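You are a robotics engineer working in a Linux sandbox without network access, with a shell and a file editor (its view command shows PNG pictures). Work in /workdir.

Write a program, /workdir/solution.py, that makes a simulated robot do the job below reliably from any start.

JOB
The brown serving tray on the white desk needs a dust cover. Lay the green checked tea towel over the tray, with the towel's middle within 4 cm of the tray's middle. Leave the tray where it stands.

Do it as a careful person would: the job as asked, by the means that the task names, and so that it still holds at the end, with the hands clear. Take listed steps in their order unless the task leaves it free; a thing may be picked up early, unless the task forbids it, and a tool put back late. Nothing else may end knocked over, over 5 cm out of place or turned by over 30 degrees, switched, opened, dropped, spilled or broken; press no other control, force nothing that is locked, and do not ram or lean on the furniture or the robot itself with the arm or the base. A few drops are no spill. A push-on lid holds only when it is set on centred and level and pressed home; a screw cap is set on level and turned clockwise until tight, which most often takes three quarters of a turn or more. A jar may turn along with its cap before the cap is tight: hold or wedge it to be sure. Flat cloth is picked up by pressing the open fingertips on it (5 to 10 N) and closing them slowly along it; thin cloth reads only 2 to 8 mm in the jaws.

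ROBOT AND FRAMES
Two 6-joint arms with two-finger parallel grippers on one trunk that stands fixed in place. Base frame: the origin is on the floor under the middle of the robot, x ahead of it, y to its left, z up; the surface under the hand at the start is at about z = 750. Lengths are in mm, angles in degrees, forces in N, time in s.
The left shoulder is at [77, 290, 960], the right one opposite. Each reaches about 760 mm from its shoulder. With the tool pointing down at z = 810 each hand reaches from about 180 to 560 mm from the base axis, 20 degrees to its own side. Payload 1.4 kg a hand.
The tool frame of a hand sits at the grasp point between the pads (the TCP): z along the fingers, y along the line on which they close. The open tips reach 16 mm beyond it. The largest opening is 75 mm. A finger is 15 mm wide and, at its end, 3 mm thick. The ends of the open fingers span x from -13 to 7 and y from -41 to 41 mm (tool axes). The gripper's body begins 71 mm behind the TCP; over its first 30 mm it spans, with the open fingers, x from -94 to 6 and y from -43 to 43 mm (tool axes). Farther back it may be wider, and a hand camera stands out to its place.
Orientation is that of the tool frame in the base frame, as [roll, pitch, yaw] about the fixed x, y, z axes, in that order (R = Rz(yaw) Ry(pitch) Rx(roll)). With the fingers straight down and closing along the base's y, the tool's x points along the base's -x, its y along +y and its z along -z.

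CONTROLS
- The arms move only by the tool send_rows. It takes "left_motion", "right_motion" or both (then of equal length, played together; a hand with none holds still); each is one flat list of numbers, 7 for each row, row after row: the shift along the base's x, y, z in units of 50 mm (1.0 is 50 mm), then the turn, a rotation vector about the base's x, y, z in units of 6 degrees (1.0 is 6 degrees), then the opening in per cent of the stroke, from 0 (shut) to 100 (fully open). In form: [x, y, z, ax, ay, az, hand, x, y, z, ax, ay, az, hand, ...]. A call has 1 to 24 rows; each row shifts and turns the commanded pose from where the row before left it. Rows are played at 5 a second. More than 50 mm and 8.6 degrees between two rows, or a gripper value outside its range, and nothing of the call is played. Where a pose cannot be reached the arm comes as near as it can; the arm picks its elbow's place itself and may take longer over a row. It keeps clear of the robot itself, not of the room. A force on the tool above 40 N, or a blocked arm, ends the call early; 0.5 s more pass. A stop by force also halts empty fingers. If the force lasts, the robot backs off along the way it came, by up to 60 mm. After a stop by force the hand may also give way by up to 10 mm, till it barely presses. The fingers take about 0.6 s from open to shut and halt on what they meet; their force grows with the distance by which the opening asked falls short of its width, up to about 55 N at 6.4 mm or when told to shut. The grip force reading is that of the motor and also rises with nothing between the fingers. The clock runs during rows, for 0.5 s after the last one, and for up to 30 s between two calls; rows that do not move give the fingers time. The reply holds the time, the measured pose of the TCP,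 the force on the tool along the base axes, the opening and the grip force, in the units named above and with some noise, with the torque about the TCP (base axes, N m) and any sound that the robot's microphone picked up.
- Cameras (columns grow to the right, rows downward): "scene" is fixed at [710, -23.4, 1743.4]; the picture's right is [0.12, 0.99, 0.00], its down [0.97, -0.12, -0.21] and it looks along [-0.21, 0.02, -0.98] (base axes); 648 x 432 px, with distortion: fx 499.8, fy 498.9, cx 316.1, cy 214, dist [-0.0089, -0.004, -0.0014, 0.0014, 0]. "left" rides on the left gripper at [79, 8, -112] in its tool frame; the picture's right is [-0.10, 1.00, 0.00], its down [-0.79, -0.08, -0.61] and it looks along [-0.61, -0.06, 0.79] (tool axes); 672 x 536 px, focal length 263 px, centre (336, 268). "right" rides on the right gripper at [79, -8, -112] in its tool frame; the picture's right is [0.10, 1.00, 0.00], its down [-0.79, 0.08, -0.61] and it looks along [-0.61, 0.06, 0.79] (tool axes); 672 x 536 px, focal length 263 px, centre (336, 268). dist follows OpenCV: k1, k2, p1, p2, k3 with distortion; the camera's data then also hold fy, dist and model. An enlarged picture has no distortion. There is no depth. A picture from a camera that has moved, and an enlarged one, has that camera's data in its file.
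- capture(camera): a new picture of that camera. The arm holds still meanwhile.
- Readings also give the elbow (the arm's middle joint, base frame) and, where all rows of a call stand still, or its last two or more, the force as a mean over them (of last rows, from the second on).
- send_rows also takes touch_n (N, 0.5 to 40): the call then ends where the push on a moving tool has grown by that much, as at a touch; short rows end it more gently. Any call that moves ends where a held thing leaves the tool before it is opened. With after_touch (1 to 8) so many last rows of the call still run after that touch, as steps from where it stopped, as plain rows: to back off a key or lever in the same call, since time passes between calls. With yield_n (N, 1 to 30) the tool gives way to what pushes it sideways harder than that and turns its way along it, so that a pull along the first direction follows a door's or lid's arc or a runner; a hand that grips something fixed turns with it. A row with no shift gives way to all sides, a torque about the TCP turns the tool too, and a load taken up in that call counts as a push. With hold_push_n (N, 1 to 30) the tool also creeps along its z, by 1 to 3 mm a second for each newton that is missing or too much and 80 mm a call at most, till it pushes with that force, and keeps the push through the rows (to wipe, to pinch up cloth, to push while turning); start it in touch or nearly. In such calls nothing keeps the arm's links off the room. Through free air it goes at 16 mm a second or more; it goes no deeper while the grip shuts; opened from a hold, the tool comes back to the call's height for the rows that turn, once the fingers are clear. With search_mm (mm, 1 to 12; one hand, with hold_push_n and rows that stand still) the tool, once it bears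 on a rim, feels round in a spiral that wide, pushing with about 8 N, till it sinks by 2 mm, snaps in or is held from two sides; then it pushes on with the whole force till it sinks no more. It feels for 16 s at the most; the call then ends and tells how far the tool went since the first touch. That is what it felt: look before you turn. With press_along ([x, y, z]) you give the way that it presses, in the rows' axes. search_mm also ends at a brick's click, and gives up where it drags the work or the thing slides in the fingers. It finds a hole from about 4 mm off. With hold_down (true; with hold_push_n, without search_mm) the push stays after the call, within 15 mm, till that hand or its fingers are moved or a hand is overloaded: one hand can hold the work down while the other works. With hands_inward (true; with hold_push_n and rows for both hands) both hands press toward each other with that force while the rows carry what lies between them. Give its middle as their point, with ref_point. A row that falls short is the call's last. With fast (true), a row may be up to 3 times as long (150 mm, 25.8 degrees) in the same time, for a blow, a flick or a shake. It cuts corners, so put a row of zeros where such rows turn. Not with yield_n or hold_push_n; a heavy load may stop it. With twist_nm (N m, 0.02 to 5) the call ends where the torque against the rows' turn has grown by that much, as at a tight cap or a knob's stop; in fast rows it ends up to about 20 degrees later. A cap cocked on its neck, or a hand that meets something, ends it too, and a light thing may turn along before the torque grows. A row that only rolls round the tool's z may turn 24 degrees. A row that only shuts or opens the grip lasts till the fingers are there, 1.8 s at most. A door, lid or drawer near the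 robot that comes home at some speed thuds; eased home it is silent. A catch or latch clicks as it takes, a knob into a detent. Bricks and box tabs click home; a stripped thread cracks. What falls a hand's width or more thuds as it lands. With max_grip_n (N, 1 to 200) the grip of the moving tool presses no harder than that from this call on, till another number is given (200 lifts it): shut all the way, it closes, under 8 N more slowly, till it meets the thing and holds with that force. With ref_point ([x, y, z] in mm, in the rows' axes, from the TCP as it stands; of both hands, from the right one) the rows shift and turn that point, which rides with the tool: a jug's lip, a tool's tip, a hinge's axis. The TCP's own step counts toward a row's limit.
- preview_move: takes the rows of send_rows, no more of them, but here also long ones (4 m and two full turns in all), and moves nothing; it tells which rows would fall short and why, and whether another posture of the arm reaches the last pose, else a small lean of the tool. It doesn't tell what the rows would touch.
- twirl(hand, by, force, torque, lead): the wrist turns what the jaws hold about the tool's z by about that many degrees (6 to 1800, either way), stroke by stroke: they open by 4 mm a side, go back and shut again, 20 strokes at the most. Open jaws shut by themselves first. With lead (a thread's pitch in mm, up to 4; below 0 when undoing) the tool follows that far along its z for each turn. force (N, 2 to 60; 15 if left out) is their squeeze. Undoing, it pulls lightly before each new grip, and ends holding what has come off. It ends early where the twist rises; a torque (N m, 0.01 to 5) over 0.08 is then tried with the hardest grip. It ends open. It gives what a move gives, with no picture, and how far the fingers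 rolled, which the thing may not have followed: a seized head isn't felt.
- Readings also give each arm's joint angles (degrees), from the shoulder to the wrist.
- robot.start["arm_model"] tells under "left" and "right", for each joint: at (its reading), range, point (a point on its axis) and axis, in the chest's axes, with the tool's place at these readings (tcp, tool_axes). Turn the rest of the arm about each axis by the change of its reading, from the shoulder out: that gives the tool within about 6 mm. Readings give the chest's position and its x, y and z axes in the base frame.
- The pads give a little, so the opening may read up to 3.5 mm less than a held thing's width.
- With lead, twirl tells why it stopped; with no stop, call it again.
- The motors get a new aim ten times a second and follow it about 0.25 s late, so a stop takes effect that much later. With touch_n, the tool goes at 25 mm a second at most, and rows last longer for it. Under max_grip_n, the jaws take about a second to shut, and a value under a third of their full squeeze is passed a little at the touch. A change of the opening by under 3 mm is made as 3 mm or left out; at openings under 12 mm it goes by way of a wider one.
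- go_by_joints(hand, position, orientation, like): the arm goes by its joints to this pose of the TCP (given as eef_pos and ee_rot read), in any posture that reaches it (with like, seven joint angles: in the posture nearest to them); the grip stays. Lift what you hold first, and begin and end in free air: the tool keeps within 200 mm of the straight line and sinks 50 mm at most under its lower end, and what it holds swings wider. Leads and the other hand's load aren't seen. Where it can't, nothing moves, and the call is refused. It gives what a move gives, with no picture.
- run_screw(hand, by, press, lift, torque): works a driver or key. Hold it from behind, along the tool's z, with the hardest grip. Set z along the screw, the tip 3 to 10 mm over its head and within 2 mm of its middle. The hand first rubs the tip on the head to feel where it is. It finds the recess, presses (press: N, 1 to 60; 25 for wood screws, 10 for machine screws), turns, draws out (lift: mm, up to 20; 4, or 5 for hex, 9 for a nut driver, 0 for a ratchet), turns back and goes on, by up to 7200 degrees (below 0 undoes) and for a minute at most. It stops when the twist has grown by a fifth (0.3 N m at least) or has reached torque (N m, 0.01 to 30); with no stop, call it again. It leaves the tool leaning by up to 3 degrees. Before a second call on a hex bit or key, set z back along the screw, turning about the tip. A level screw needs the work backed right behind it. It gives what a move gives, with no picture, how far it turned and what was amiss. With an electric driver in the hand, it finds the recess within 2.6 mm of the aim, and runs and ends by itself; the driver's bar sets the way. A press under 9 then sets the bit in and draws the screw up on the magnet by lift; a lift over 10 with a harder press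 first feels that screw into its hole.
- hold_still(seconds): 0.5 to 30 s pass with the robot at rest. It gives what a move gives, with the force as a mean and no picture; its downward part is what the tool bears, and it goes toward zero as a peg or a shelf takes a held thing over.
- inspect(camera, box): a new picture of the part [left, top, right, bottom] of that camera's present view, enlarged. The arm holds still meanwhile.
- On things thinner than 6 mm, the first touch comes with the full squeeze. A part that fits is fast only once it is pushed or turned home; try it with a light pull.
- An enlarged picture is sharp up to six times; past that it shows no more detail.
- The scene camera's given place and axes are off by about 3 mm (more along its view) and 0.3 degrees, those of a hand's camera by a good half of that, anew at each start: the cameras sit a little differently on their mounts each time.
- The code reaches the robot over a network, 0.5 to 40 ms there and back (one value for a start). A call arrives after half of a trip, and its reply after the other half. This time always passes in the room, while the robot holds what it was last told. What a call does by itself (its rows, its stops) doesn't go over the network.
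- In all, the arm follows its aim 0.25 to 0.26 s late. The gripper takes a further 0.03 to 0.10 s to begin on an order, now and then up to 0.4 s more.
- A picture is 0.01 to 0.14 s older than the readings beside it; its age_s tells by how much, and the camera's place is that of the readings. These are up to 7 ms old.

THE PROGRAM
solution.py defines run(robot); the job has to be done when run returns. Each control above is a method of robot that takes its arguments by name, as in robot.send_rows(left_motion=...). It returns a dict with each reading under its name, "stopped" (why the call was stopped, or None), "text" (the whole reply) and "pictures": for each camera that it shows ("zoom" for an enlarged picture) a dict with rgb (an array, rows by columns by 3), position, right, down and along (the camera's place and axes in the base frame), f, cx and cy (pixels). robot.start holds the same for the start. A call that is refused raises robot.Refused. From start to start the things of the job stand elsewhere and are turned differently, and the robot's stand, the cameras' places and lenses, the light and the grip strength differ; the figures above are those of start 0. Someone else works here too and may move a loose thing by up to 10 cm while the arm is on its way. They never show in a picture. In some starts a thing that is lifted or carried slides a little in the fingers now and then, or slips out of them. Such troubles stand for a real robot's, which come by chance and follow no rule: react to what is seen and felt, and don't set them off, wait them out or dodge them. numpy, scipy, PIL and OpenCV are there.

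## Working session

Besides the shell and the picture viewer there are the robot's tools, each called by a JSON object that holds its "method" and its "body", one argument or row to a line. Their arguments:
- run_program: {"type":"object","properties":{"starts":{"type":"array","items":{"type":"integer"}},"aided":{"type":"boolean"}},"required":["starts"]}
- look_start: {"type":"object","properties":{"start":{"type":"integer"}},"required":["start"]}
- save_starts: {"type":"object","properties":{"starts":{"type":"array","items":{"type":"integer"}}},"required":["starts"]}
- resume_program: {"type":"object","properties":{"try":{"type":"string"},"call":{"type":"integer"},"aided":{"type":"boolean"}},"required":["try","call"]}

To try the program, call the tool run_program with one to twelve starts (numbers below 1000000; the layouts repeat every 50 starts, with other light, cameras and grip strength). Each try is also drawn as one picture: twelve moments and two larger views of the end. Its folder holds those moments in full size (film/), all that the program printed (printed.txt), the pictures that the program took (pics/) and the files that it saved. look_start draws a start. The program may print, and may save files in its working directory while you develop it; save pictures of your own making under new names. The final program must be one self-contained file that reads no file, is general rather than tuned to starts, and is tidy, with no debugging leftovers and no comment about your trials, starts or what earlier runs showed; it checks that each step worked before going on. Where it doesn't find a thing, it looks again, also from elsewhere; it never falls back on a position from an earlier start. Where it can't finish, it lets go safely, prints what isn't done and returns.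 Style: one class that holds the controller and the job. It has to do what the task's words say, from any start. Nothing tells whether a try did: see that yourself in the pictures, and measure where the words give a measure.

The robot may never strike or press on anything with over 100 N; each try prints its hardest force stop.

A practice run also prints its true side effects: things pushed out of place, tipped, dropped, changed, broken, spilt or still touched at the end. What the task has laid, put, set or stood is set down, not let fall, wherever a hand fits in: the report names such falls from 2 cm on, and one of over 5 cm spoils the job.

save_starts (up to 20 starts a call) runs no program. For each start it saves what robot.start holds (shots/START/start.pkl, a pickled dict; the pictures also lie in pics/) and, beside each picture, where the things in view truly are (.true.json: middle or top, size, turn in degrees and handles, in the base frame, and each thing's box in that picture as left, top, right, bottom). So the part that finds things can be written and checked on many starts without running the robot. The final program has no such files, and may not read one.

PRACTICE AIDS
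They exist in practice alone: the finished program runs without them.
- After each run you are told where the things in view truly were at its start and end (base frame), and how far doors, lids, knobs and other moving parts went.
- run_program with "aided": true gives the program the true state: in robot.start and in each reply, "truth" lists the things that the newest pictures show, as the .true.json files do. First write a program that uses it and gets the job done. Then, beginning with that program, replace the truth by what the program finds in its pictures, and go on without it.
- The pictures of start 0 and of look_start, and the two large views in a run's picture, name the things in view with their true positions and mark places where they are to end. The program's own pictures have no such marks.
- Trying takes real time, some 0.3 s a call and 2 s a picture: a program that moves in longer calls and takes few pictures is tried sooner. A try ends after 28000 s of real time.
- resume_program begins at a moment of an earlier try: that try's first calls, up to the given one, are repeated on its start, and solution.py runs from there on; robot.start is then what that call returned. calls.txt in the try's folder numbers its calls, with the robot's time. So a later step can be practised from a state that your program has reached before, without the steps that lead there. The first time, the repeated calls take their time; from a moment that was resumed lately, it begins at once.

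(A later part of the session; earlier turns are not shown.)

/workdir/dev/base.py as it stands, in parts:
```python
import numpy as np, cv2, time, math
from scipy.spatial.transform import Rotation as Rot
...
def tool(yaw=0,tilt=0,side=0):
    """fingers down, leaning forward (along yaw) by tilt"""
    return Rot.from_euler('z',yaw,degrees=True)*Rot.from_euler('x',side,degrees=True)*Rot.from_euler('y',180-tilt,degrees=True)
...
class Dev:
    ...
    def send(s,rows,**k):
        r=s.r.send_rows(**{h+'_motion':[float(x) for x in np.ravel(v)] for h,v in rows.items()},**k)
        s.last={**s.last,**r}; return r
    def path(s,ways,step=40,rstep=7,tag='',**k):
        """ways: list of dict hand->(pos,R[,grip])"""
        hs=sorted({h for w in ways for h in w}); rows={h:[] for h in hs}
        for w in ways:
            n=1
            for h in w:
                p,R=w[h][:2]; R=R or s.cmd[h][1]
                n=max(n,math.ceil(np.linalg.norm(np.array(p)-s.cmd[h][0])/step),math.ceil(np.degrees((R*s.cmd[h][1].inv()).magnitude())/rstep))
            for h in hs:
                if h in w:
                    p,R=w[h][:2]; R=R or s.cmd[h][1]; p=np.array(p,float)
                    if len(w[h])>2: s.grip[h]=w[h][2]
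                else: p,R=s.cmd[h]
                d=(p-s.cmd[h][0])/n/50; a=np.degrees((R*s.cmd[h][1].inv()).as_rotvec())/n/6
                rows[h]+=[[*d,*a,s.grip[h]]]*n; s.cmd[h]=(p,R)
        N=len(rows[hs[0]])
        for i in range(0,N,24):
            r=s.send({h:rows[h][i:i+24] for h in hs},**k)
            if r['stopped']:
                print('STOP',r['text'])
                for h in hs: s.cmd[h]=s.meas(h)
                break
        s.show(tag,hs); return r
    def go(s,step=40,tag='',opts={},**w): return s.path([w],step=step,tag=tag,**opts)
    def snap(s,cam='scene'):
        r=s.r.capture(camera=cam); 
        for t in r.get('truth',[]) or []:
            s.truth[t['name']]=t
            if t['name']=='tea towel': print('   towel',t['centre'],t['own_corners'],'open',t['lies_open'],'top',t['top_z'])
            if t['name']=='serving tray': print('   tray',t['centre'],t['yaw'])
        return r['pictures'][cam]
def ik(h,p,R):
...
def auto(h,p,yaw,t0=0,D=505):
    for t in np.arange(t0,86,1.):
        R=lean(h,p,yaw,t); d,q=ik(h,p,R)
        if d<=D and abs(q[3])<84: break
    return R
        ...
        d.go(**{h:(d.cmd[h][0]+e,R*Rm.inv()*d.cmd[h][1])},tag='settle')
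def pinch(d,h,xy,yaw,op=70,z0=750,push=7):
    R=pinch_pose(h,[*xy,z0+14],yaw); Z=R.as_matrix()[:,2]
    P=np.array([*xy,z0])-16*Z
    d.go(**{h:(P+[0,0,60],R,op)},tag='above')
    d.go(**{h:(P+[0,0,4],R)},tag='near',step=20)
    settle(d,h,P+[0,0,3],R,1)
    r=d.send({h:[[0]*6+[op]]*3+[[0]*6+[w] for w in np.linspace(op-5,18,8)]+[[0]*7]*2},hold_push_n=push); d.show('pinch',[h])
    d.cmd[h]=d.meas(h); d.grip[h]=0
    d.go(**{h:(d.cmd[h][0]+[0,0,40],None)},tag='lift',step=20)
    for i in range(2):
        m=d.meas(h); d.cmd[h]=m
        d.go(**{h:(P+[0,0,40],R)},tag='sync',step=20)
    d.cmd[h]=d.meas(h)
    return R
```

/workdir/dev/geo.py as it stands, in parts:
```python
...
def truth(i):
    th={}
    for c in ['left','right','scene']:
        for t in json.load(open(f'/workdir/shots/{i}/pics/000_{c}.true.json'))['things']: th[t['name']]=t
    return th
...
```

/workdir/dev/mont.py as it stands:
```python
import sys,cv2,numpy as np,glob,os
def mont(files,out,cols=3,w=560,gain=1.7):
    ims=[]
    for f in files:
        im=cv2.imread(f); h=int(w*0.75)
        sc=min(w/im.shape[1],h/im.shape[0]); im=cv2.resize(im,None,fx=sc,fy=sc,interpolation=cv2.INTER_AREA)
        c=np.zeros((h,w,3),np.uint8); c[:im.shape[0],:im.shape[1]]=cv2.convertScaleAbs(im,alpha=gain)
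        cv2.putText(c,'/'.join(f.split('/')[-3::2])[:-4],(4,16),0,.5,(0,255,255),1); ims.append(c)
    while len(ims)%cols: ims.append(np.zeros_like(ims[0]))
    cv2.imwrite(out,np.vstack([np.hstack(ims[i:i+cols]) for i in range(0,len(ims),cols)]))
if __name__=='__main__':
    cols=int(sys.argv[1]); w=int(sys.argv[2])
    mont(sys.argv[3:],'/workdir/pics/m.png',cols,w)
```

{"method": "run_program", "body": {
  "starts": [21,10,29],
  "aided": true
}}

```text
start 21: the program ran to its end; ended at 21 s after 26 calls; force stops 0; side effects: none; picture: runs/005_start21/film.png
truly, at the start (base frame, mm): tea towel middle [500.0, 221.0, 751.0], its own corners [[287.0, 357.0, 752.0], [300.0, 62.0, 751.0], [716.0, 85.0, 754.0], [698.0, 382.0, 752.0]], 99% lying open; tray top [556.0, -239.0, 754.0], turned -58.0 degrees; serving tray middle [556.0, -239.0, 761.0], turned -58.0 degrees
truly, at the end (base frame, mm): tea towel middle [500.0, 221.0, 751.0], its own corners [[287.0, 357.0, 752.0], [300.0, 62.0, 751.0], [716.0, 85.0, 754.0], [698.0, 382.0, 752.0]], 99% lying open; tray top [556.0, -239.0, 754.0], turned -58.0 degrees
.9] stop=None
   towel [500.0, 221.0, 751.0] [[287.0, 357.0, 752.0], [300.0, 62.0, 751.0], [716.0, 85.0, 754.0], [698.0, 382.0, 752.0]] open 0.99 top 762.0
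   tray [556.0, -239.0, 761.0] -58.0
drag t=9.4 r pos=[354.9 -73.  890.5] cmd-meas=[196.5 -88.1 -65.5] rot_err=[ 1.3 -5.6 54.3] F=[5.9, 5.9, 0.6] w=0.0 gf=40.4 q=[36.3, 35.7, 0.0, 78.4, 67.9, 91.5, 17.0] stop=None
   towel [500.0, 221.0, 751.0] [[287.0, 357.0, 752.0], [300.0, 62.0, 751.0], [716.0, 85.0, 754.0], [698.0, 382.0, 752.0]] open 0.99 top 762.0
   tray [556.0, -239.0, 761.0] -58.0
drag t=11.6 r pos=[ 369.9 -178.8  891.8] cmd-meas=[196.4 -87.3 -66.8] rot_err=[ 3.6 -4.3 54.4] F=[5.7, 2.4, 0.1] w=0.0 gf=40.3 q=[22.2, 29.6, 0.0, 88.3, 66.5, 91.9, 0.8] stop=None
   towel [500.0, 221.0, 751.0] [[287.0, 357.0, 752.0], [300.0, 62.0, 751.0], [716.0, 85.0, 754.0], [698.0, 382.0, 752.0]] open 0.99 top 762.0
   tray [556.0, -239.0, 761.0] -58.0
drag t=13.7 r pos=[ 373.8 -283.8  892.5] cmd-meas=[195.7 -87.6 -67.5] rot_err=[ 4.3 -3.9 54.2] F=[3.8, 1.3, 0.4] w=0.0 gf=40.3 q=[6.7, 25.5, 0.0, 94.5, 64.7, 93.2, -14.6] stop=None
   towel [500.0, 221.0, 751.0] [[287.0, 357.0, 752.0], [300.0, 62.0, 751.0], [716.0, 85.0, 754.0], [698.0, 382.0, 752.0]] open 0.99 top 762.0
   tray [556.0, -239.0, 761.0] -58.0
drag t=15.9 r pos=[ 352.6 -369.1  891.3] cmd-meas=[195.8 -87.2 -66.3] rot_err=[ 5.1 -4.2 53.9] F=[4.5, 0.0, 0.3] w=0.0 gf=40.5 q=[-7.5, 22.3, 0.0, 99.7, 63.0, 94.2, -24.6] stop=None
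   towel [500.0, 221.0, 751.0] [[287.0, 357.0, 752.0], [300.0, 62.0, 751.0], [716.0, 85.0, 754.0], [698.0, 382.0, 752.0]] open 0.99 top 762.0
   tray [556.0, -239.0, 761.0] -58.0
   towel [500.0, 221.0, 751.0] [[287.0, 357.0, 752.0], [300.0, 62.0, 751.0], [716.0, 85.0, 754.0], [698.0, 382.0, 752.0]] open 0.99 top 762.0
   tray [556.0, -239.0, 761.0] -58.0
down t=16.9 r pos=[ 354.4 -369.3  853.7] cmd-meas=[194.  -87.  -73.7] rot_err=[ 4.7 -3.  53.9] F=[0.4, -0.6, 2.3] w=0.0 gf=40.2 q=[-7.5, 24.6, 0.0, 105.2, 53.9, 94.2, -24.7] stop=None
up t=19.3 r pos=[ 350.7 -372.6  943.3] cmd-meas=[197.7 -83.7 -63.3] rot_err=[ 5.2 -4.4 54. ] F=[-1.4, 1.5, -3.1] w=44.6 gf=0.1 q=[-8.1, 19.7, 0.0, 91.2, 74.3, 94.3, -25.2] stop=None
home t=21.4 r pos=[ 167.8 -304.8  994.7] cmd-meas=[ 82.2 -45.2 -44.7] rot_err=[ 0.3 -5.9 27.7] F=[2.0, -0.5, 0.8] w=44.6 gf=0.1 q=[-9.8, -21.7, 0.0, 120.0, 87.6, 89.9, 17.9] stop=None
   towel [500.0, 221.0, 751.0] [[287.0, 357.0, 752.0], [300.0, 62.0, 751.0], [716.0, 85.0, 754.0], [698.0, 382.0, 752.0]] open 0.99 top 762.0

start 10: the program ran to its end; ended at 24 s after 26 calls; force stops 0; side effects: tray was pushed out of place; picture: runs/005_start10/film.png
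truly, at the start (base frame, mm): tea towel middle [500.0, 171.0, 751.0], its own corners [[287.0, 307.0, 752.0], [300.0, 12.0, 751.0], [716.0, 35.0, 754.0], [698.0, 332.0, 752.0]], 99% lying open; tray top [497.0, -380.0, 754.0], turned -167.0 degrees; serving tray middle [497.0, -380.0, 761.0], turned -167.0 degrees; sponge middle [400.0, -587.0, 766.0]
truly, at the end (base frame, mm): tea towel middle [500.0, 171.0, 751.0], its own corners [[287.0, 307.0, 752.0], [300.0, 12.0, 751.0], [716.0, 35.0, 754.0], [698.0, 332.0, 752.0]], 99% lying open; tray top [615.0, -556.0, 754.0], turned -142.0 degrees; sponge middle [403.0, -634.0, 766.0]; serving tray middle [615.0, -556.0, 761.0], turned -142.0 degrees
, 751.0], [716.0, 35.0, 754.0], [698.0, 332.0, 752.0]] open 0.99 top 762.0
   tray [497.0, -380.0, 761.0] -167.0
drag t=10.6 r pos=[ 454.  -119.1  779.5] cmd-meas=[-13.1 -14.4  45.5] rot_err=[-13.1   7.4   0.8] F=[5.5, 3.0, -1.9] w=0.0 gf=37.0 q=[23.7, 43.9, 0.0, 90.0, 33.9, 81.1, -25.1] stop=None
   towel [500.0, 171.0, 751.0] [[287.0, 307.0, 752.0], [300.0, 12.0, 751.0], [716.0, 35.0, 754.0], [698.0, 332.0, 752.0]] open 0.99 top 762.0
   tray [497.0, -380.0, 761.0] -167.0
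drag t=12.7 r pos=[ 451.9 -253.1  781. ] cmd-meas=[-15.8 -15.6  44. ] rot_err=[-13.6   7.    0.8] F=[-1.1, 0.4, 0.0] w=0.0 gf=37.0 q=[5.9, 37.7, 0.0, 100.6, 33.2, 77.3, -44.9] stop=None
   towel [500.0, 171.0, 751.0] [[287.0, 307.0, 752.0], [300.0, 12.0, 751.0], [716.0, 35.0, 754.0], [698.0, 332.0, 752.0]] open 0.99 top 762.0
   tray [497.0, -380.0, 761.0] -167.0
drag t=14.9 r pos=[ 467.  -382.9  786.2] cmd-meas=[-13.6 -19.   38.8] rot_err=[-15.    5.9   0.5] F=[-8.7, 3.4, 1.8] w=0.0 gf=37.4 q=[-12.4, 42.6, 0.0, 90.2, 44.5, 74.1, -68.9] stop=None
   towel [500.0, 171.0, 751.0] [[287.0, 307.0, 752.0], [300.0, 12.0, 751.0], [716.0, 35.0, 754.0], [698.0, 332.0, 752.0]] open 0.99 top 762.0
   tray [534.0, -467.0, 761.0] -152.0
drag t=17.1 r pos=[ 542.3 -482.2  790.3] cmd-meas=[-17.2 -19.6  34.7] rot_err=[-15.9   2.9   0.8] F=[-11.2, 5.0, 0.9] w=0.0 gf=37.1 q=[-21.0, 74.9, 0.0, 27.2, 80.7, 74.2, -91.1] stop=None
   towel [500.0, 171.0, 751.0] [[287.0, 307.0, 752.0], [300.0, 12.0, 751.0], [716.0, 35.0, 754.0], [698.0, 332.0, 752.0]] open 0.99 top 762.0
   tray [615.0, -556.0, 761.0] -142.0
   towel [500.0, 171.0, 751.0] [[287.0, 307.0, 752.0], [300.0, 12.0, 751.0], [716.0, 35.0, 754.0], [698.0, 332.0, 752.0]] open 0.99 top 762.0
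   tray [615.0, -556.0, 761.0] -142.0
down t=18.1 r pos=[ 544.7 -483.6  787.4] cmd-meas=[-19.6 -18.2  -7.4] rot_err=[-15.4   3.8   0.7] F=[3.1, -1.2, 14.7] w=0.0 gf=36.3 q=[-21.1, 73.8, 0.0, 30.1, 78.1, 74.2, -91.1] stop=None
up t=21.3 r pos=[ 538.1 -482.8  812.9] cmd-meas=[-13.  -19.   67.1] rot_err=[-15.9   2.4   0.5] F=[-1.6, 1.3, -0.4] w=44.7 gf=0.0 q=[-21.2, 75.8, 0.0, 20.2, 87.5, 74.2, -91.7] stop=None
home t=24.1 r pos=[ 267.3 -334.7  886.3] cmd-meas=[-17.3 -15.3  63.7] rot_err=[-2.6 16.2  0.4] F=[3.9, -2.4, 1.2] w=44.7 gf=0.1 q=[-11.9, -15.3, 0.0, 138.8, 41.1, 84.2, -10.7] stop=None
   towel [500.0, 171.0, 751.0] [[287.0, 307.0, 752.0], [300.0, 12.0, 751.0], [716.0, 35.0, 754.0], [698.0, 332.0, 752.0]] open 0.99 top 762.0
   tray [615.0, -556.0, 761.0] -142.0

start 29: the program ran to its end; ended at 23 s after 26 calls; force stops 0; side effects: none; picture: runs/005_start29/film.png
truly, at the start (base frame, mm): tea towel middle [550.0, 171.0, 751.0], its own corners [[337.0, 307.0, 752.0], [350.0, 12.0, 751.0], [766.0, 35.0, 754.0], [748.0, 332.0, 752.0]], 99% lying open; tray top [536.0, -218.0, 754.0], turned -76.0 degrees; serving tray middle [536.0, -218.0, 761.0], turned -76.0 degrees
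truly, at the end (base frame, mm): tea towel middle [550.0, 171.0, 751.0], its own corners [[337.0, 307.0, 752.0], [350.0, 12.0, 751.0], [766.0, 35.0, 754.0], [748.0, 332.0, 752.0]], 99% lying open; tray top [536.0, -218.0, 754.0], turned -76.0 degrees; sponge middle [348.0, -550.0, 766.0]
truly, parts that move: lower desk drawer slides from 0 (shut) to 270 (open) mm: 0 at the start, 0 to 0 on the way, 0 at the end
  towel [550.0, 171.0, 751.0] [[337.0, 307.0, 752.0], [350.0, 12.0, 751.0], [766.0, 35.0, 754.0], [748.0, 332.0, 752.0]] open 0.99 top 762.0
   tray [536.0, -218.0, 761.0] -76.0
drag t=9.5 r pos=[ 325.9 -114.   870.7] cmd-meas=[103.8 -34.5 -45.7] rot_err=[-5.6  4.3 58.2] F=[2.4, 2.4, -0.7] w=0.0 gf=38.1 q=[33.4, 18.7, 0.0, 107.3, 47.3, 91.1, 16.4] stop=None
   towel [550.0, 171.0, 751.0] [[337.0, 307.0, 752.0], [350.0, 12.0, 751.0], [766.0, 35.0, 754.0], [748.0, 332.0, 752.0]] open 0.99 top 762.0
   tray [536.0, -218.0, 761.0] -76.0
drag t=11.7 r pos=[ 319.4 -206.6  871.6] cmd-meas=[104.1 -34.5 -46.6] rot_err=[-6.3  3.6 58.4] F=[4.0, 2.1, 0.4] w=0.0 gf=38.3 q=[19.7, 9.1, 0.0, 119.4, 44.8, 88.7, -4.4] stop=None
   towel [550.0, 171.0, 751.0] [[337.0, 307.0, 752.0], [350.0, 12.0, 751.0], [766.0, 35.0, 754.0], [748.0, 332.0, 752.0]] open 0.99 top 762.0
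   tray [536.0, -218.0, 761.0] -76.0
drag t=13.8 r pos=[ 343.6 -301.4  872.9] cmd-meas=[105.6 -34.2 -47.9] rot_err=[-7.4  2.6 58.4] F=[-1.9, 0.9, 0.1] w=0.0 gf=37.8 q=[1.8, 9.9, 0.0, 117.9, 46.4, 85.2, -33.3] stop=None
   towel [550.0, 171.0, 751.0] [[337.0, 307.0, 752.0], [350.0, 12.0, 751.0], [766.0, 35.0, 754.0], [748.0, 332.0, 752.0]] open 0.99 top 762.0
   tray [536.0, -218.0, 761.0] -76.0
drag t=16.2 r pos=[ 475.5 -363.4  875.1] cmd-meas=[105.3 -34.1 -50.1] rot_err=[-10.2   3.6  57.8] F=[-3.0, 1.3, -0.2] w=0.0 gf=37.9 q=[-7.1, 35.5, 0.0, 81.0, 55.2, 84.8, -37.9] stop=None
   towel [550.0, 171.0, 751.0] [[337.0, 307.0, 752.0], [350.0, 12.0, 751.0], [766.0, 35.0, 754.0], [748.0, 332.0, 752.0]] open 0.99 top 762.0
   tray [536.0, -218.0, 761.0] -76.0
   towel [550.0, 171.0, 751.0] [[337.0, 307.0, 752.0], [350.0, 12.0, 751.0], [766.0, 35.0, 754.0], [748.0, 332.0, 752.0]] open 0.99 top 762.0
   tray [536.0, -218.0, 761.0] -76.0
down t=17.2 r pos=[ 478.9 -364.   833.6] cmd-meas=[101.9 -33.5 -53.6] rot_err=[-10.5   4.1  57.7] F=[-3.4, 1.0, 1.7] w=0.0 gf=37.8 q=[-7.1, 38.5, 0.0, 85.8, 46.8, 84.8, -37.9] stop=None
up t=19.9 r pos=[ 474.4 -361.7  920.2] cmd-meas=[106.4 -35.8 -40.2] rot_err=[-9.9  2.3 57.7] F=[-6.5, 0.9, -2.9] w=44.4 gf=0.1 q=[-6.9, 35.0, 0.0, 71.4, 66.6, 84.7, -37.8] stop=None
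home t=23.0 r pos=[ 149.6 -313.8  999.8] cmd-meas=[100.4 -36.2 -49.8] rot_err=[ 2.7  7.8 57.9] F=[0.3, -1.4, 0.6] w=44.4 gf=0.1 q=[-19.3, -39.0, 0.0, 124.5, 87.4, 93.8, 38.5] stop=None
   towel [550.0, 171.0, 751.0] [[337.0, 307.0, 752.0], [350.0, 12.0, 751.0], [766.0, 35.0, 754.0], [748.0, 332.0, 752.0]] open 0.99 top 762.0
```

```bash
cd /workdir; for s in 21 10; do grep -v -e towel -e tray -e '^left' -e '^right' -e '^chest' runs/005_start$s/printed.txt | head -12 | cut -c1-420; echo; done
```

```text
pinch tilt 0.0 D 491.6777342615471 [53. 68. 49. 63. -0. 33.]
above t=1.6 r pos=[318.4   9.2 889.9] cmd-meas=[  7.4  82.5 -63.9] rot_err=[-0.6  0.2  8.4] F=[-3.6, -4.6, -1.9] w=45.0 gf=0.0 q=[46.4, 39.0, 0.0, 72.6, 67.8, 89.7, 34.8] stop=None
near t=2.3 r pos=[321.3  12.3 884.6] cmd-meas=[   4.5   79.4 -114.6] rot_err=[-1.1  0.5  8.4] F=[0.8, -0.2, 1.3] w=45.0 gf=0.0 q=[46.4, 39.6, 0.0, 72.8, 66.4, 89.7, 34.9] stop=None
settle t=3.0 r pos=[321.3  12.3 884.6] cmd-meas=[   9.   158.8 -230.2] rot_err=[-2.2  1.1 16.8] F=[0.6, 0.5, 1.6] w=45.0 gf=0.1 q=[46.4, 39.6, 0.0, 72.8, 66.4, 89.7, 34.9] stop=None
pinch t=3.8 r pos=[321.3  12.3 884.5] cmd-meas=[   9.   158.8 -230.1] rot_err=[-2.2  1.1 16.8] F=[0.3, 0.1, 2.2] w=45.0 gf=0.0 q=[46.4, 39.6, 0.0, 72.8, 66.4, 89.7, 34.9] stop=None
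lift t=5.0 r pos=[318.5  10.6 891. ] cmd-meas=[ 2.8  1.7 33.5] rot_err=[ 0.8 -0.6  0. ] F=[-2.0, -3.7, -1.9] w=0.0 gf=39.9 q=[46.6, 39.7, 0.0, 71.3, 68.9, 89.8, 34.9] stop=None
sync t=5.7 r pos=[318.5  10.6 891. ] cmd-meas=[  7.3  81.1 -85. ] rot_err=[-0.2 -0.1  8.4] F=[-1.7, -1.9, -2.3] w=0.0 gf=39.9 q=[46.6, 39.7, 0.0, 71.3, 68.9, 89.8, 34.9] stop=None
sync t=6.5 r pos=[318.5  10.7 891.1] cmd-meas=[  7.3  81.  -85.1] rot_err=[-0.2 -0.1  8.4] F=[-1.0, -2.9, -1.1] w=0.0 gf=39.8 q=[46.6, 39.7, 0.0, 71.3, 68.9, 89.8, 34.9] stop=None
[array([368.,  40.]), array([479., -43.]), array([521., -83.]), array([ 542., -126.]), array([ 554., -174.]), array([ 562., -226.]), array([ 567., -280.]), array([ 570., -333.]), array([ 569., -384.]), array([ 561., -428.])]
drag t=7.3 r pos=[318.5  10.7 891.1] cmd-meas=[195.3 -83.9 -66.1] rot_err=[-0.2 -7.4 54. ] F=[-2.1, -2.8, -2.1] w=0.0 gf=40.8 q=[46.6, 39.7, 0.0, 71.3, 68.9, 89.8, 34.9] stop=None
drag t=9.4 r pos=[354.9 -73.  890.5] cmd-meas=[196.5 -88.1 -65.5] rot_err=[ 1.3 -5.6 54.3] F=[5.9, 5.9, 0.6] w=0.0 gf=40.4 q=[36.3, 35.7, 0.0, 78.4, 67.9, 91.5, 17.0] stop=None
drag t=11.6 r pos=[ 369.9 -178.8  891.8] cmd-meas=[196.4 -87.3 -66.8] rot_err=[ 3.6 -4.3 54.4] F=[5.7, 2.4, 0.1] w=0.0 gf=40.3 q=[22.2, 29.6, 0.0, 88.3, 66.5, 91.9, 0.8] stop=None

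pinch tilt 23.0 D 497.03483130487405 [ 37.  70.  45.  44.   9. -21.]
above t=2.4 r pos=[465.4 -18.  855.3] cmd-meas=[ 37.2  59.2 -30.6] rot_err=[ 2.3 -3.6 11.8] F=[-3.1, -2.0, -0.8] w=45.0 gf=0.0 q=[33.9, 46.5, 0.0, 67.4, 48.0, 83.9, -13.0] stop=None
near t=3.5 r pos=[467.2 -16.1 800.9] cmd-meas=[ 35.4  57.3 -32.2] rot_err=[ 1.9 -3.3 11.7] F=[-1.2, 0.1, 1.4] w=45.0 gf=0.0 q=[34.0, 50.3, 0.0, 73.4, 37.6, 83.9, -13.0] stop=None
settle t=4.2 r pos=[472.1  -7.6 791.3] cmd-meas=[ 66.  106.1 -55.7] rot_err=[ 3.8 -6.4 21.3] F=[-8.4, -5.7, 0.5] w=45.0 gf=0.0 q=[34.4, 53.2, 0.0, 70.4, 37.8, 83.3, -14.6] stop=None
pinch t=4.9 r pos=[472.   -7.6 790.1] cmd-meas=[ 66.1 106.1 -54.5] rot_err=[ 3.9 -6.4 21.3] F=[-4.6, -3.3, 0.6] w=45.0 gf=0.0 q=[34.5, 53.3, 0.0, 70.3, 37.8, 83.4, -14.5] stop=None
lift t=6.2 r pos=[472.   -6.7 790.3] cmd-meas=[ 0.  -0.9 39.8] rot_err=[-0.   0.1 -0.1] F=[-2.1, -2.4, 1.0] w=0.0 gf=36.6 q=[34.5, 53.3, 0.0, 70.3, 37.7, 83.4, -14.5] stop=None
sync t=6.9 r pos=[472.   -6.6 790.3] cmd-meas=[30.6 47.8 14.4] rot_err=[ 1.9 -3.   9.6] F=[-1.8, -1.9, 0.2] w=0.0 gf=36.9 q=[34.5, 53.3, 0.0, 70.3, 37.7, 83.4, -14.5] stop=None
sync t=7.6 r pos=[472.   -6.6 790.3] cmd-meas=[30.6 47.8 14.4] rot_err=[ 1.9 -3.   9.6] F=[-2.9, -2.1, 1.7] w=0.0 gf=37.5 q=[34.5, 53.3, 0.0, 70.3, 37.6, 83.4, -14.5] stop=None
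[array([492.,  41.]), array([466.,  11.]), array([454., -33.]), array([446., -87.]), array([ 440., -150.]), array([ 436., -217.]), array([ 437., -286.]), array([ 443., -354.]), array([ 458., -417.]), array([ 488., -471.])]
drag t=8.4 r pos=[472.   -6.6 790.3] cmd-meas=[-15.7 -14.   34.7] rot_err=[-13.8   8.1   0.5] F=[-1.6, -1.3, 1.5] w=0.0 gf=36.9 q=[34.5, 53.4, 0.0, 70.3, 37.6, 83.4, -14.5] stop=None
drag t=10.6 r pos=[ 454.  -119.1  779.5] cmd-meas=[-13.1 -14.4  45.5] rot_err=[-13.1   7.4   0.8] F=[5.5, 3.0, -1.9] w=0.0 gf=37.0 q=[23.7, 43.9, 0.0, 90.0, 33.9, 81.1, -25.1] stop=None
drag t=12.7 r pos=[ 451.9 -253.1  781. ] cmd-meas=[-15.8 -15.6  44. ] rot_err=[-13.6   7.    0.8] F=[-1.1, 0.4, 0.0] w=0.0 gf=37.0 q=[5.9, 37.7, 0.0, 100.6, 33.2, 77.3, -44.9] stop=None
```

```bash
cd /workdir; python3 - <<'E'
s=open('dev/base.py').read()
s=s.replace("""        s.last={**s.last,**r}; return r
""","""        s.last={**s.last,**r}
        for l in r['text'].split('\\n'):
            if not l.startswith(('left_','right_','chest','clock','left joints','right joints')) and l.strip(): print('  NOTE',l)
        return r
""")
s=s.replace("print('STOP',r['text'])","print('STOP')")
s=s.replace("import numpy as np, cv2, time, math","""import numpy as np, cv2, time, math, builtins
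_log=open('log.txt','w')
def print(*a): builtins.print(*a,file=_log,flush=True)""")
s=s.replace("            if t['name']=='serving tray': print('   tray',t['centre'],t['yaw'])\n","")
open('dev/base.py','w').write(s)
s=open('dev/e2.py').read()
s=s.replace("    pinch(d,h,","    d.go(left=([230,400,1000],tool(20)),tag='park')\n    pinch(d,h,")
open('dev/e2.py','w').write(s)
E
cat dev/base.py dev/e2.py > solution.py
```

```text
(no output)
```

{"method": "run_program", "body": {
  "starts": [21,10,29],
  "aided": true
}}

```text
start 21: the program ran to its end; ended at 30 s after 27 calls; force stops 0; side effects: none; picture: runs/006_start21/film.png
truly, at the start (base frame, mm): tea towel middle [500.0, 221.0, 751.0], its own corners [[287.0, 357.0, 752.0], [300.0, 62.0, 751.0], [716.0, 85.0, 754.0], [698.0, 382.0, 752.0]], 99% lying open; tray top [556.0, -239.0, 754.0], turned -58.0 degrees; serving tray middle [556.0, -239.0, 761.0], turned -58.0 degrees
truly, at the end (base frame, mm): tea towel middle [551.0, -238.0, 759.0], its own corners [[321.0, -319.0, 752.0], [556.0, -467.0, 788.0], [784.0, -163.0, 754.0], [542.0, 9.0, 752.0]], 93% lying open; tray top [556.0, -239.0, 754.0], turned -58.0 degrees; sponge middle [526.0, -500.0, 766.0]; serving tray middle [556.0, -239.0, 761.0], turned -58.0 degrees

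start 10: the program ran to its end; ended at 32 s after 27 calls; force stops 0; side effects: none; picture: runs/006_start10/film.png
truly, at the start (base frame, mm): tea towel middle [500.0, 171.0, 751.0], its own corners [[287.0, 307.0, 752.0], [300.0, 12.0, 751.0], [716.0, 35.0, 754.0], [698.0, 332.0, 752.0]], 99% lying open; tray top [497.0, -380.0, 754.0], turned -167.0 degrees; serving tray middle [497.0, -380.0, 761.0], turned -167.0 degrees; sponge middle [400.0, -587.0, 766.0]
truly, at the end (base frame, mm): tea towel middle [480.0, -369.0, 765.0], its own corners [[326.0, -265.0, 752.0], [351.0, -542.0, 751.0], [521.0, -343.0, 755.0], [546.0, -179.0, 752.0]], 55% lying open; tray top [497.0, -380.0, 754.0], turned -167.0 degrees; serving tray middle [497.0, -380.0, 761.0], turned -167.0 degrees; sponge middle [400.0, -587.0, 766.0]

start 29: the program ran to its end; ended at 38 s after 27 calls; force stops 0; side effects: none; picture: runs/006_start29/film.png
truly, at the start (base frame, mm): tea towel middle [550.0, 171.0, 751.0], its own corners [[337.0, 307.0, 752.0], [350.0, 12.0, 751.0], [766.0, 35.0, 754.0], [748.0, 332.0, 752.0]], 99% lying open; tray top [536.0, -218.0, 754.0], turned -76.0 degrees; serving tray middle [536.0, -218.0, 761.0], turned -76.0 degrees
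truly, at the end (base frame, mm): tea towel middle [529.0, -226.0, 761.0], its own corners [[457.0, -442.0, 752.0], [507.0, -380.0, 751.0], [566.0, -90.0, 751.0], [408.0, -44.0, 751.0]], 56% lying open; tray top [536.0, -218.0, 754.0], turned -76.0 degrees; sponge middle [348.0, -550.0, 766.0]; serving tray middle [536.0, -218.0, 761.0], turned -76.0 degrees
truly, parts that move: lower desk drawer slides from 0 (shut) to 270 (open) mm: 0 at the start, 0 to 0 on the way, 0 at the end
```

```bash
cd /workdir; ls runs/006_start21; python3 dev/mont.py 4 400 $(for s in 21 10 29; do ls runs/006_start$s/pics/*scene.png | tail -n +4 | sed -n '1p;2p;3p;6p'; done); for s in 21 10 29; do grep -e towel -e pinch -e NOTE -e sync runs/006_start$s/log.txt | cut -c1-200; echo; done
```

```text
calls.txt
film
film.png
log.txt
pics
printed.txt
solution.py
   towel [500.0, 221.0, 751.0] [[287.0, 357.0, 752.0], [300.0, 62.0, 751.0], [716.0, 85.0, 754.0], [698.0, 382.0, 752.0]] open 0.99 top 762.0
pinch tilt 0.0 D 491.6777342615471 [53. 68. 49. 63. -0. 33.]
pinch t=9.3 r pos=[323.8  98.2 768.5] cmd-meas=[ -0.7 -10.5 -10.4] rot_err=[-2.5 -0.3  0.2] F=[0.2, 0.1, 8.8] w=2.2 gf=57.2 q=[53.1, 67.3, 0.0, 48.6, 63.2, 88.4, 32.9] stop=None
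sync t=11.1 r pos=[326.7  89.4 804.6] cmd-meas=[-0.9  2.3  1.4] rot_err=[ 0.8  0.3 -0.1] F=[-5.1, -7.2, -2.3] w=2.2 gf=56.8 q=[53.0, 65.0, 0.0, 44.8, 70.6, 90.7, 32.8] stop=None
sync t=11.8 r pos=[328.7  93.3 809.8] cmd-meas=[-2.9 -1.6 -3.8] rot_err=[-0.1  0.7 -0.1] F=[-0.8, -1.2, -1.1] w=2.2 gf=57.0 q=[53.0, 64.9, 0.0, 43.6, 70.9, 90.5, 32.8] stop=None
   towel [492.0, 210.0, 754.0] [[268.0, 330.0, 752.0], [320.0, 57.0, 807.0], [710.0, 81.0, 754.0], [683.0, 378.0, 752.0]] open 0.96 top 807.0
   towel [492.0, 210.0, 754.0] [[268.0, 330.0, 752.0], [320.0, 57.0, 807.0], [710.0, 81.0, 754.0], [683.0, 378.0, 752.0]] open 0.96 top 807.0
   towel [538.0, 117.0, 758.0] [[298.0, 54.0, 752.0], [519.0, -105.0, 828.0], [782.0, 158.0, 754.0], [571.0, 370.0, 752.0]] open 0.93 top 828.0
   towel [545.0, 41.0, 758.0] [[313.0, -55.0, 752.0], [556.0, -190.0, 820.0], [782.0, 126.0, 754.0], [537.0, 296.0, 752.0]] open 0.95 top 820.0
   towel [550.0, -62.0, 762.0] [[327.0, -174.0, 752.0], [573.0, -291.0, 827.0], [781.0, 35.0, 754.0], [527.0, 191.0, 752.0]] open 0.94 top 828.0
   towel [553.0, -163.0, 763.0] [[332.0, -266.0, 752.0], [575.0, -392.0, 826.0], [783.0, -66.0, 754.0], [527.0, 87.0, 752.0]] open 0.93 top 827.0
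   towel [550.0, -238.0, 763.0] [[324.0, -320.0, 752.0], [546.0, -474.0, 814.0], [784.0, -163.0, 754.0], [542.0, 9.0, 752.0]] open 0.9 top 816.0
   towel [550.0, -238.0, 763.0] [[324.0, -320.0, 752.0], [546.0, -474.0, 814.0], [784.0, -163.0, 754.0], [542.0, 9.0, 752.0]] open 0.9 top 816.0
  NOTE right hand out of reach, approached as far as the arm can: row 3 (row 3: joint 4 at its end (1 is at the shoulder); short by 12.0 mm and 0.0 degrees)
   towel [551.0, -238.0, 759.0] [[321.0, -319.0, 752.0], [556.0, -467.0, 788.0], [784.0, -163.0, 754.0], [542.0, 9.0, 752.0]] open 0.93 top 789.0

   towel [500.0, 171.0, 751.0] [[287.0, 307.0, 752.0], [300.0, 12.0, 751.0], [716.0, 35.0, 754.0], [698.0, 332.0, 752.0]] open 0.99 top 762.0
pinch tilt 23.0 D 497.03483130487405 [ 37.  70.  45.  44.   9. -21.]
pinch t=12.1 r pos=[523.   64.  771.1] cmd-meas=[-24.8 -23.4 -12.1] rot_err=[-3.5  4.4  0.2] F=[-6.4, -4.4, 8.3] w=2.1 gf=52.0 q=[37.2, 71.2, 0.0, 41.6, 40.9, 81.1, -21.2] stop=None
sync t=13.9 r pos=[496.   39.  793.8] cmd-meas=[ 6.6  2.2 10.9] rot_err=[ 1.4 -1.8 -0. ] F=[7.8, 6.4, -1.3] w=2.1 gf=52.0 q=[36.9, 66.3, 0.0, 44.6, 50.0, 81.2, -21.5] stop=None
sync t=14.6 r pos=[499.4  39.9 805.1] cmd-meas=[ 3.2  1.3 -0.4] rot_err=[ 0.6 -0.8  0. ] F=[5.6, 6.0, -0.9] w=2.1 gf=51.6 q=[36.8, 64.9, 0.0, 45.0, 49.7, 81.2, -21.5] stop=None
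   towel [499.0, 152.0, 756.0] [[289.0, 284.0, 752.0], [322.0, -13.0, 751.0], [678.0, 2.0, 754.0], [702.0, 299.0, 752.0]] open 0.92 top 802.0
   towel [499.0, 152.0, 756.0] [[289.0, 284.0, 752.0], [322.0, -13.0, 751.0], [678.0, 2.0, 754.0], [702.0, 299.0, 752.0]] open 0.92 top 802.0
   towel [476.0, 91.0, 759.0] [[315.0, 256.0, 752.0], [278.0, -40.0, 751.0], [621.0, -76.0, 754.0], [680.0, 216.0, 752.0]] open 0.84 top 823.0
   towel [459.0, -17.0, 760.0] [[325.0, 153.0, 752.0], [260.0, -138.0, 751.0], [600.0, -174.0, 754.0], [639.0, 122.0, 752.0]] open 0.78 top 828.0
   towel [447.0, -146.0, 761.0] [[309.0, 14.0, 752.0], [257.0, -280.0, 751.0], [596.0, -279.0, 757.0], [602.0, 13.0, 752.0]] open 0.74 top 829.0
   towel [442.0, -263.0, 770.0] [[314.0, -118.0, 752.0], [276.0, -412.0, 751.0], [511.0, -270.0, 757.0], [555.0, -94.0, 756.0]] open 0.53 top 836.0
   towel [480.0, -369.0, 771.0] [[327.0, -267.0, 751.0], [353.0, -540.0, 751.0], [522.0, -344.0, 755.0], [546.0, -178.0, 752.0]] open 0.52 top 836.0
   towel [480.0, -369.0, 771.0] [[327.0, -267.0, 751.0], [353.0, -540.0, 751.0], [522.0, -344.0, 755.0], [546.0, -178.0, 752.0]] open 0.52 top 836.0
   towel [480.0, -369.0, 765.0] [[326.0, -265.0, 752.0], [351.0, -542.0, 751.0], [521.0, -343.0, 755.0], [546.0, -179.0, 752.0]] open 0.55 top 786.0

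   towel [550.0, 171.0, 751.0] [[337.0, 307.0, 752.0], [350.0, 12.0, 751.0], [766.0, 35.0, 754.0], [748.0, 332.0, 752.0]] open 0.99 top 762.0
pinch tilt 21.0 D 499.1080628545333 [ 58.  70.  43.  50. -13.  36.]
pinch t=15.9 r pos=[377.2 179.6 773.5] cmd-meas=[-18.7 -23.1 -14.3] rot_err=[-4.1  2.8 -0.2] F=[-4.3, -4.8, 10.1] w=4.6 gf=11.1 q=[57.8, 71.7, 0.0, 39.2, 47.9, 103.1, 35.3] stop=None
sync t=17.9 r pos=[359.4 152.9 789.5] cmd-meas=[ 0.7  6.4 15.4] rot_err=[ 1.8 -0.9  0. ] F=[7.5, 10.5, -0.2] w=4.6 gf=10.8 q=[57.8, 67.8, 0.0, 42.1, 55.2, 102.9, 35.8] stop=None
sync t=18.7 r pos=[360.4 156.9 803.1] cmd-meas=[-0.3  2.4  1.8] rot_err=[ 0.5 -0.2  0.1] F=[5.8, 9.1, -2.0] w=4.6 gf=11.3 q=[57.9, 65.9, 0.0, 42.9, 54.7, 102.9, 36.1] stop=None
   towel [540.0, 169.0, 755.0] [[319.0, 274.0, 752.0], [337.0, 32.0, 751.0], [755.0, 34.0, 754.0], [733.0, 332.0, 752.0]] open 0.93 top 797.0
   towel [540.0, 169.0, 755.0] [[319.0, 274.0, 752.0], [337.0, 32.0, 751.0], [755.0, 34.0, 754.0], [733.0, 332.0, 752.0]] open 0.93 top 797.0
   towel [527.0, 73.0, 761.0] [[318.0, 2.0, 753.0], [352.0, -35.0, 751.0], [756.0, 49.0, 754.0], [604.0, 298.0, 752.0]] open 0.65 top 826.0
   towel [507.0, 5.0, 763.0] [[310.0, -109.0, 752.0], [362.0, -131.0, 751.0], [736.0, 30.0, 754.0], [536.0, 238.0, 752.0]] open 0.65 top 828.0
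   towel [479.0, -70.0, 766.0] [[301.0, -214.0, 752.0], [359.0, -216.0, 751.0], [694.0, -28.0, 754.0], [484.0, 160.0, 752.0]] open 0.61 top 827.0
   towel [465.0, -155.0, 769.0] [[334.0, -336.0, 752.0], [399.0, -311.0, 751.0], [617.0, -84.0, 754.0], [434.0, 66.0, 752.0]] open 0.54 top 832.0
   towel [529.0, -225.0, 769.0] [[484.0, -438.0, 752.0], [512.0, -375.0, 751.0], [566.0, -90.0, 751.0], [408.0, -44.0, 751.0]] open 0.53 top 833.0
   towel [529.0, -225.0, 769.0] [[484.0, -438.0, 752.0], [512.0, -375.0, 751.0], [566.0, -90.0, 751.0], [408.0, -44.0, 751.0]] open 0.53 top 833.0
  NOTE right hand out of reach, approached as far as the arm can: row 3 (row 3: joint 4 at its end (1 is at the shoulder); short by 12.0 mm and 0.0 degrees)
   towel [529.0, -226.0, 761.0] [[457.0, -442.0, 752.0], [507.0, -380.0, 751.0], [566.0, -90.0, 751.0], [408.0, -44.0, 751.0]] open 0.56 top 783.0
```

View /workdir/pics/m.png

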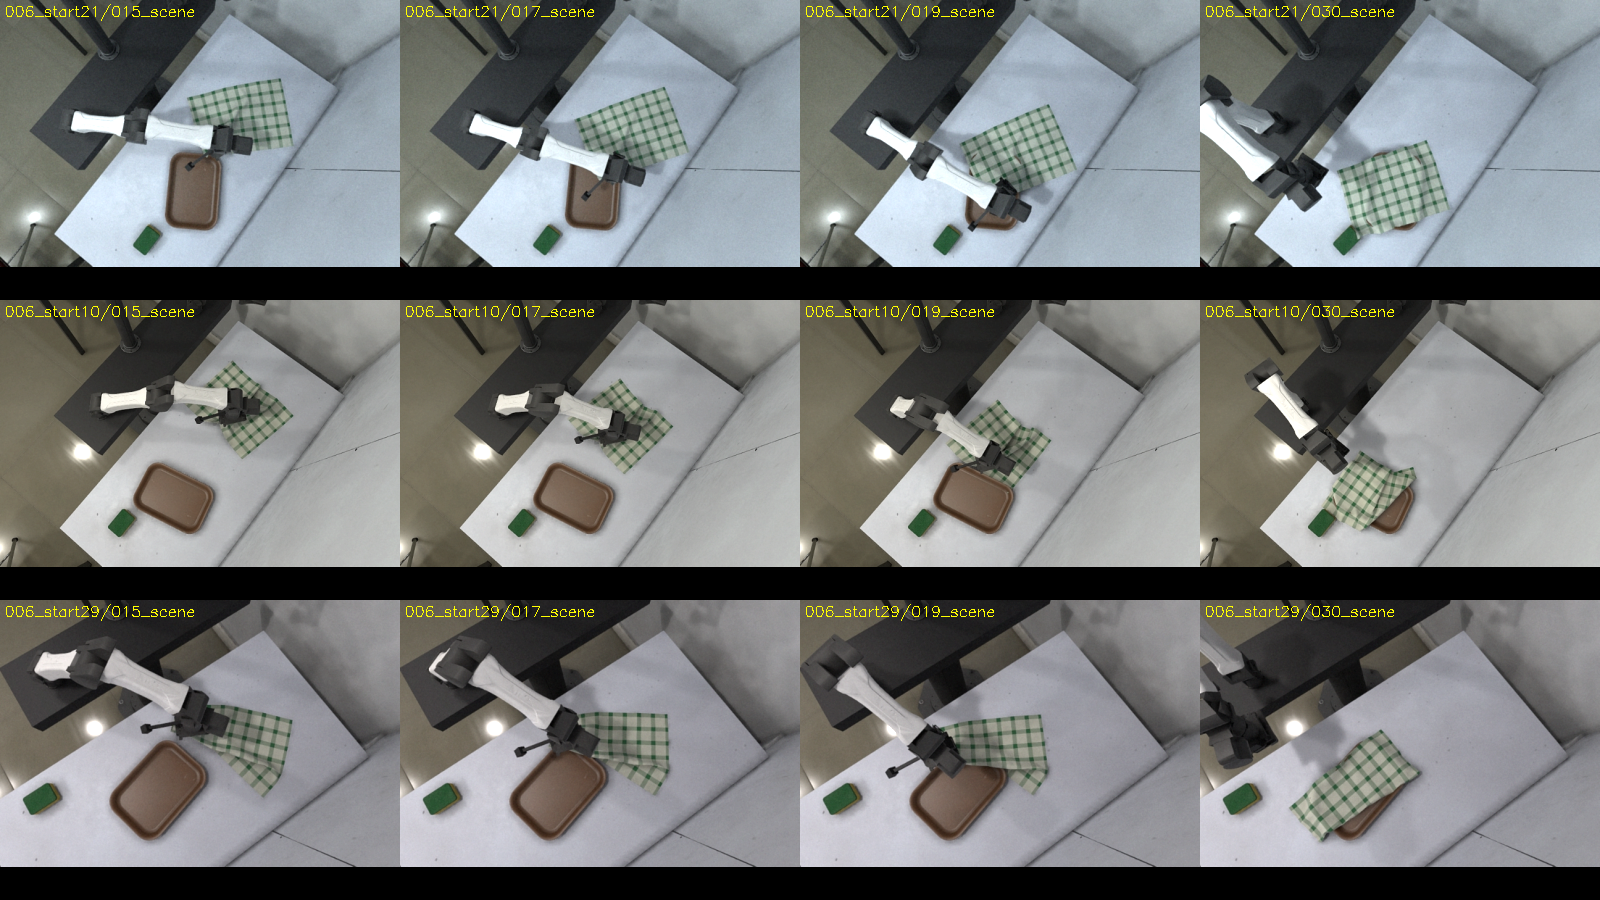

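```bash
cd /workdir; cat > dev/e3.py <<'E'
def run(robot):
    d=Dev(robot); d.snap()
    c=np.array(d.truth['tea towel']['own_corners'])[:,:2]; C0=c.mean(0)
    u=(c[2]-c[1]);u/=np.linalg.norm(u); v=(c[0]-c[1]); v/=np.linalg.norm(v)
    T=np.array(d.truth['tray']['top'][:2]); key=int(T[0])
    d.go(left=([230,400,1000],tool(20)),tag='park')
    if key==617:   # one hand: pull, push along the diagonal, turn
        h='right'; pinch(d,h,C0-180*u-120*v,35,op=55); d.snap()
        P=d.cmd[h][0].copy(); P[2]=782
        for dx,dy in [(0,0),(-60,-45),(0,0),(50,37),(100,75),(150,0),(200,-75)]:
            p=P+[dx,dy,0]; d.go(**{h:(p,auto(h,p,35))},step=15,tag='move'); d.snap()
    else:
        pinch(d,'right',C0-180*u-120*v,20,op=55); d.go(right=(d.cmd['right'][0]-[0,0,22],None))
        t=d.snap(); c=np.array(d.truth['tea towel']['own_corners'])[:,:2]
        pinch(d,'left',c[0]+30*u-30*v,0,op=55); d.snap()
        P={h:np.array([*d.cmd[h][0][:2],782]) for h in H}
        for dx,dy in [(0,0),(-60,0),(0,0),(50,0),(80,0),(80,-70),(80,-140),(120,-140),(160,-140)]:
            w={}
            for h in H:
                p=P[h]+[dx,dy,0]; w[h]=(p,auto(h,p,20 if h=='right' else 0))
            d.path([w],step=15,tag='move'); d.snap()
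E
cat dev/base.py dev/e3.py > solution.py
```

```text
(no output)
```

{"method": "run_program", "body": {
  "starts": [24,32],
  "aided": true
}}

```text
start 24: the program ran to its end; ended at 25 s after 24 calls; force stops 0; side effects: towel is still touched; picture: runs/007_start24/film.png
truly, at the start (base frame, mm): tea towel middle [550.0, 221.0, 751.0], its own corners [[337.0, 357.0, 752.0], [350.0, 62.0, 751.0], [766.0, 85.0, 754.0], [748.0, 382.0, 752.0]], 99% lying open; tray top [617.0, -470.0, 754.0], turned -92.0 degrees; serving tray middle [617.0, -470.0, 761.0], turned -92.0 degrees
truly, at the end (base frame, mm): tea towel middle [570.0, 130.0, 756.0], its own corners [[430.0, 228.0, 754.0], [586.0, 11.0, 776.0], [788.0, 66.0, 754.0], [659.0, 334.0, 752.0]], 64% lying open; tray top [617.0, -470.0, 754.0], turned -92.0 degrees

start 32: the program ran to its end; ended at 47 s after 37 calls; force stops 0; side effects: towel is still touched; picture: runs/007_start32/film.png
truly, at the start (base frame, mm): tea towel middle [600.0, 171.0, 751.0], its own corners [[387.0, 307.0, 752.0], [400.0, 12.0, 751.0], [816.0, 35.0, 754.0], [798.0, 331.0, 752.0]], 99% lying open; tray top [527.0, -449.0, 754.0], turned -169.0 degrees; serving tray middle [527.0, -449.0, 761.0], turned -169.0 degrees
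truly, at the end (base frame, mm): tea towel middle [600.0, 81.0, 757.0], its own corners [[538.0, 131.0, 772.0], [571.0, -120.0, 772.0], [812.0, 78.0, 754.0], [628.0, 312.0, 752.0]], 63% lying open; tray top [527.0, -449.0, 754.0], turned -169.0 degrees; serving tray middle [527.0, -449.0, 761.0], turned -169.0 degrees
```

```bash
cd /workdir; for s in 24 32; do grep -e towel -e NOTE  runs/007_start$s/log.txt | cut -c1-200 | sed 's/\.0//g'; echo; done; python3 dev/mont.py 4 400 $(ls runs/007_start24/pics/*scene.png | tail -n 4)  $(ls runs/007_start32/pics/*scene.png | tail -n 8)
```

```text
   towel [550, 221, 751] [[337, 357, 752], [350, 62, 751], [766, 85, 754], [748, 382, 752]] open 0.99 top 762
   towel [541, 214, 755] [[322, 336, 752], [371, 70, 802], [753, 77, 754], [738, 376, 752]] open 0.95 top 803
   towel [541, 214, 754] [[322, 336, 752], [375, 74, 792], [753, 77, 754], [738, 376, 752]] open 0.94 top 795
   towel [484, 174, 753] [[265, 294, 752], [312, 24, 781], [699, 41, 754], [679, 339, 752]] open 0.95 top 781
   towel [488, 177, 754] [[265, 294, 752], [374, 74, 788], [699, 41, 754], [679, 339, 752]] open 0.89 top 792
   towel [495, 182, 754] [[265, 294, 752], [421, 109, 780], [699, 41, 754], [679, 339, 752]] open 0.82 top 784
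   towel [506, 192, 755] [[273, 301, 762], [471, 150, 784], [700, 41, 754], [679, 339, 752]] open 0.73 top 795
   towel [533, 173, 755] [[391, 312, 752], [535, 87, 770], [730, 47, 754], [677, 339, 752]] open 0.68 top 781
   towel [570, 130, 756] [[430, 228, 754], [586, 11, 776], [788, 66, 754], [659, 334, 752]] open 0.64 top 784

   towel [600, 171, 751] [[387, 307, 752], [400, 12, 751], [816, 35, 754], [798, 331, 752]] open 0.99 top 762
   towel [591, 161, 752] [[369, 285, 752], [411, 11, 776], [808, 30, 754], [784, 327, 752]] open 0.96 top 783
   towel [585, 165, 757] [[375, 267, 796], [413, 13, 775], [805, 38, 754], [771, 335, 752]] open 0.93 top 808
   towel [586, 165, 755] [[380, 267, 784], [415, 14, 782], [805, 38, 754], [773, 334, 752]] open 0.93 top 796
   towel [534, 166, 755] [[318, 267, 778], [356, 11, 772], [756, 41, 754], [721, 338, 752]] open 0.94 top 790
   towel [543, 166, 756] [[378, 265, 781], [413, 13, 779], [756, 41, 754], [721, 337, 752]] open 0.83 top 793
   towel [556, 166, 756] [[428, 264, 782], [462, 12, 772], [756, 41, 754], [721, 337, 752]] open 0.73 top 794
   towel [566, 166, 755] [[459, 263, 782], [493, 12, 765], [758, 42, 754], [721, 337, 752]] open 0.69 top 794
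   towel [568, 128, 756] [[460, 201, 783], [490, -55, 769], [780, 49, 754], [687, 331, 752]] open 0.69 top 795
   towel [571, 88, 757] [[461, 135, 783], [492, -121, 783], [799, 64, 754], [643, 318, 752]] open 0.72 top 795
   towel [582, 84, 756] [[495, 131, 775], [528, -122, 770], [804, 69, 754], [636, 315, 752]] open 0.68 top 788
   towel [600, 81, 757] [[538, 131, 772], [571, -120, 772], [812, 78, 754], [628, 312, 752]] open 0.63 top 788
```

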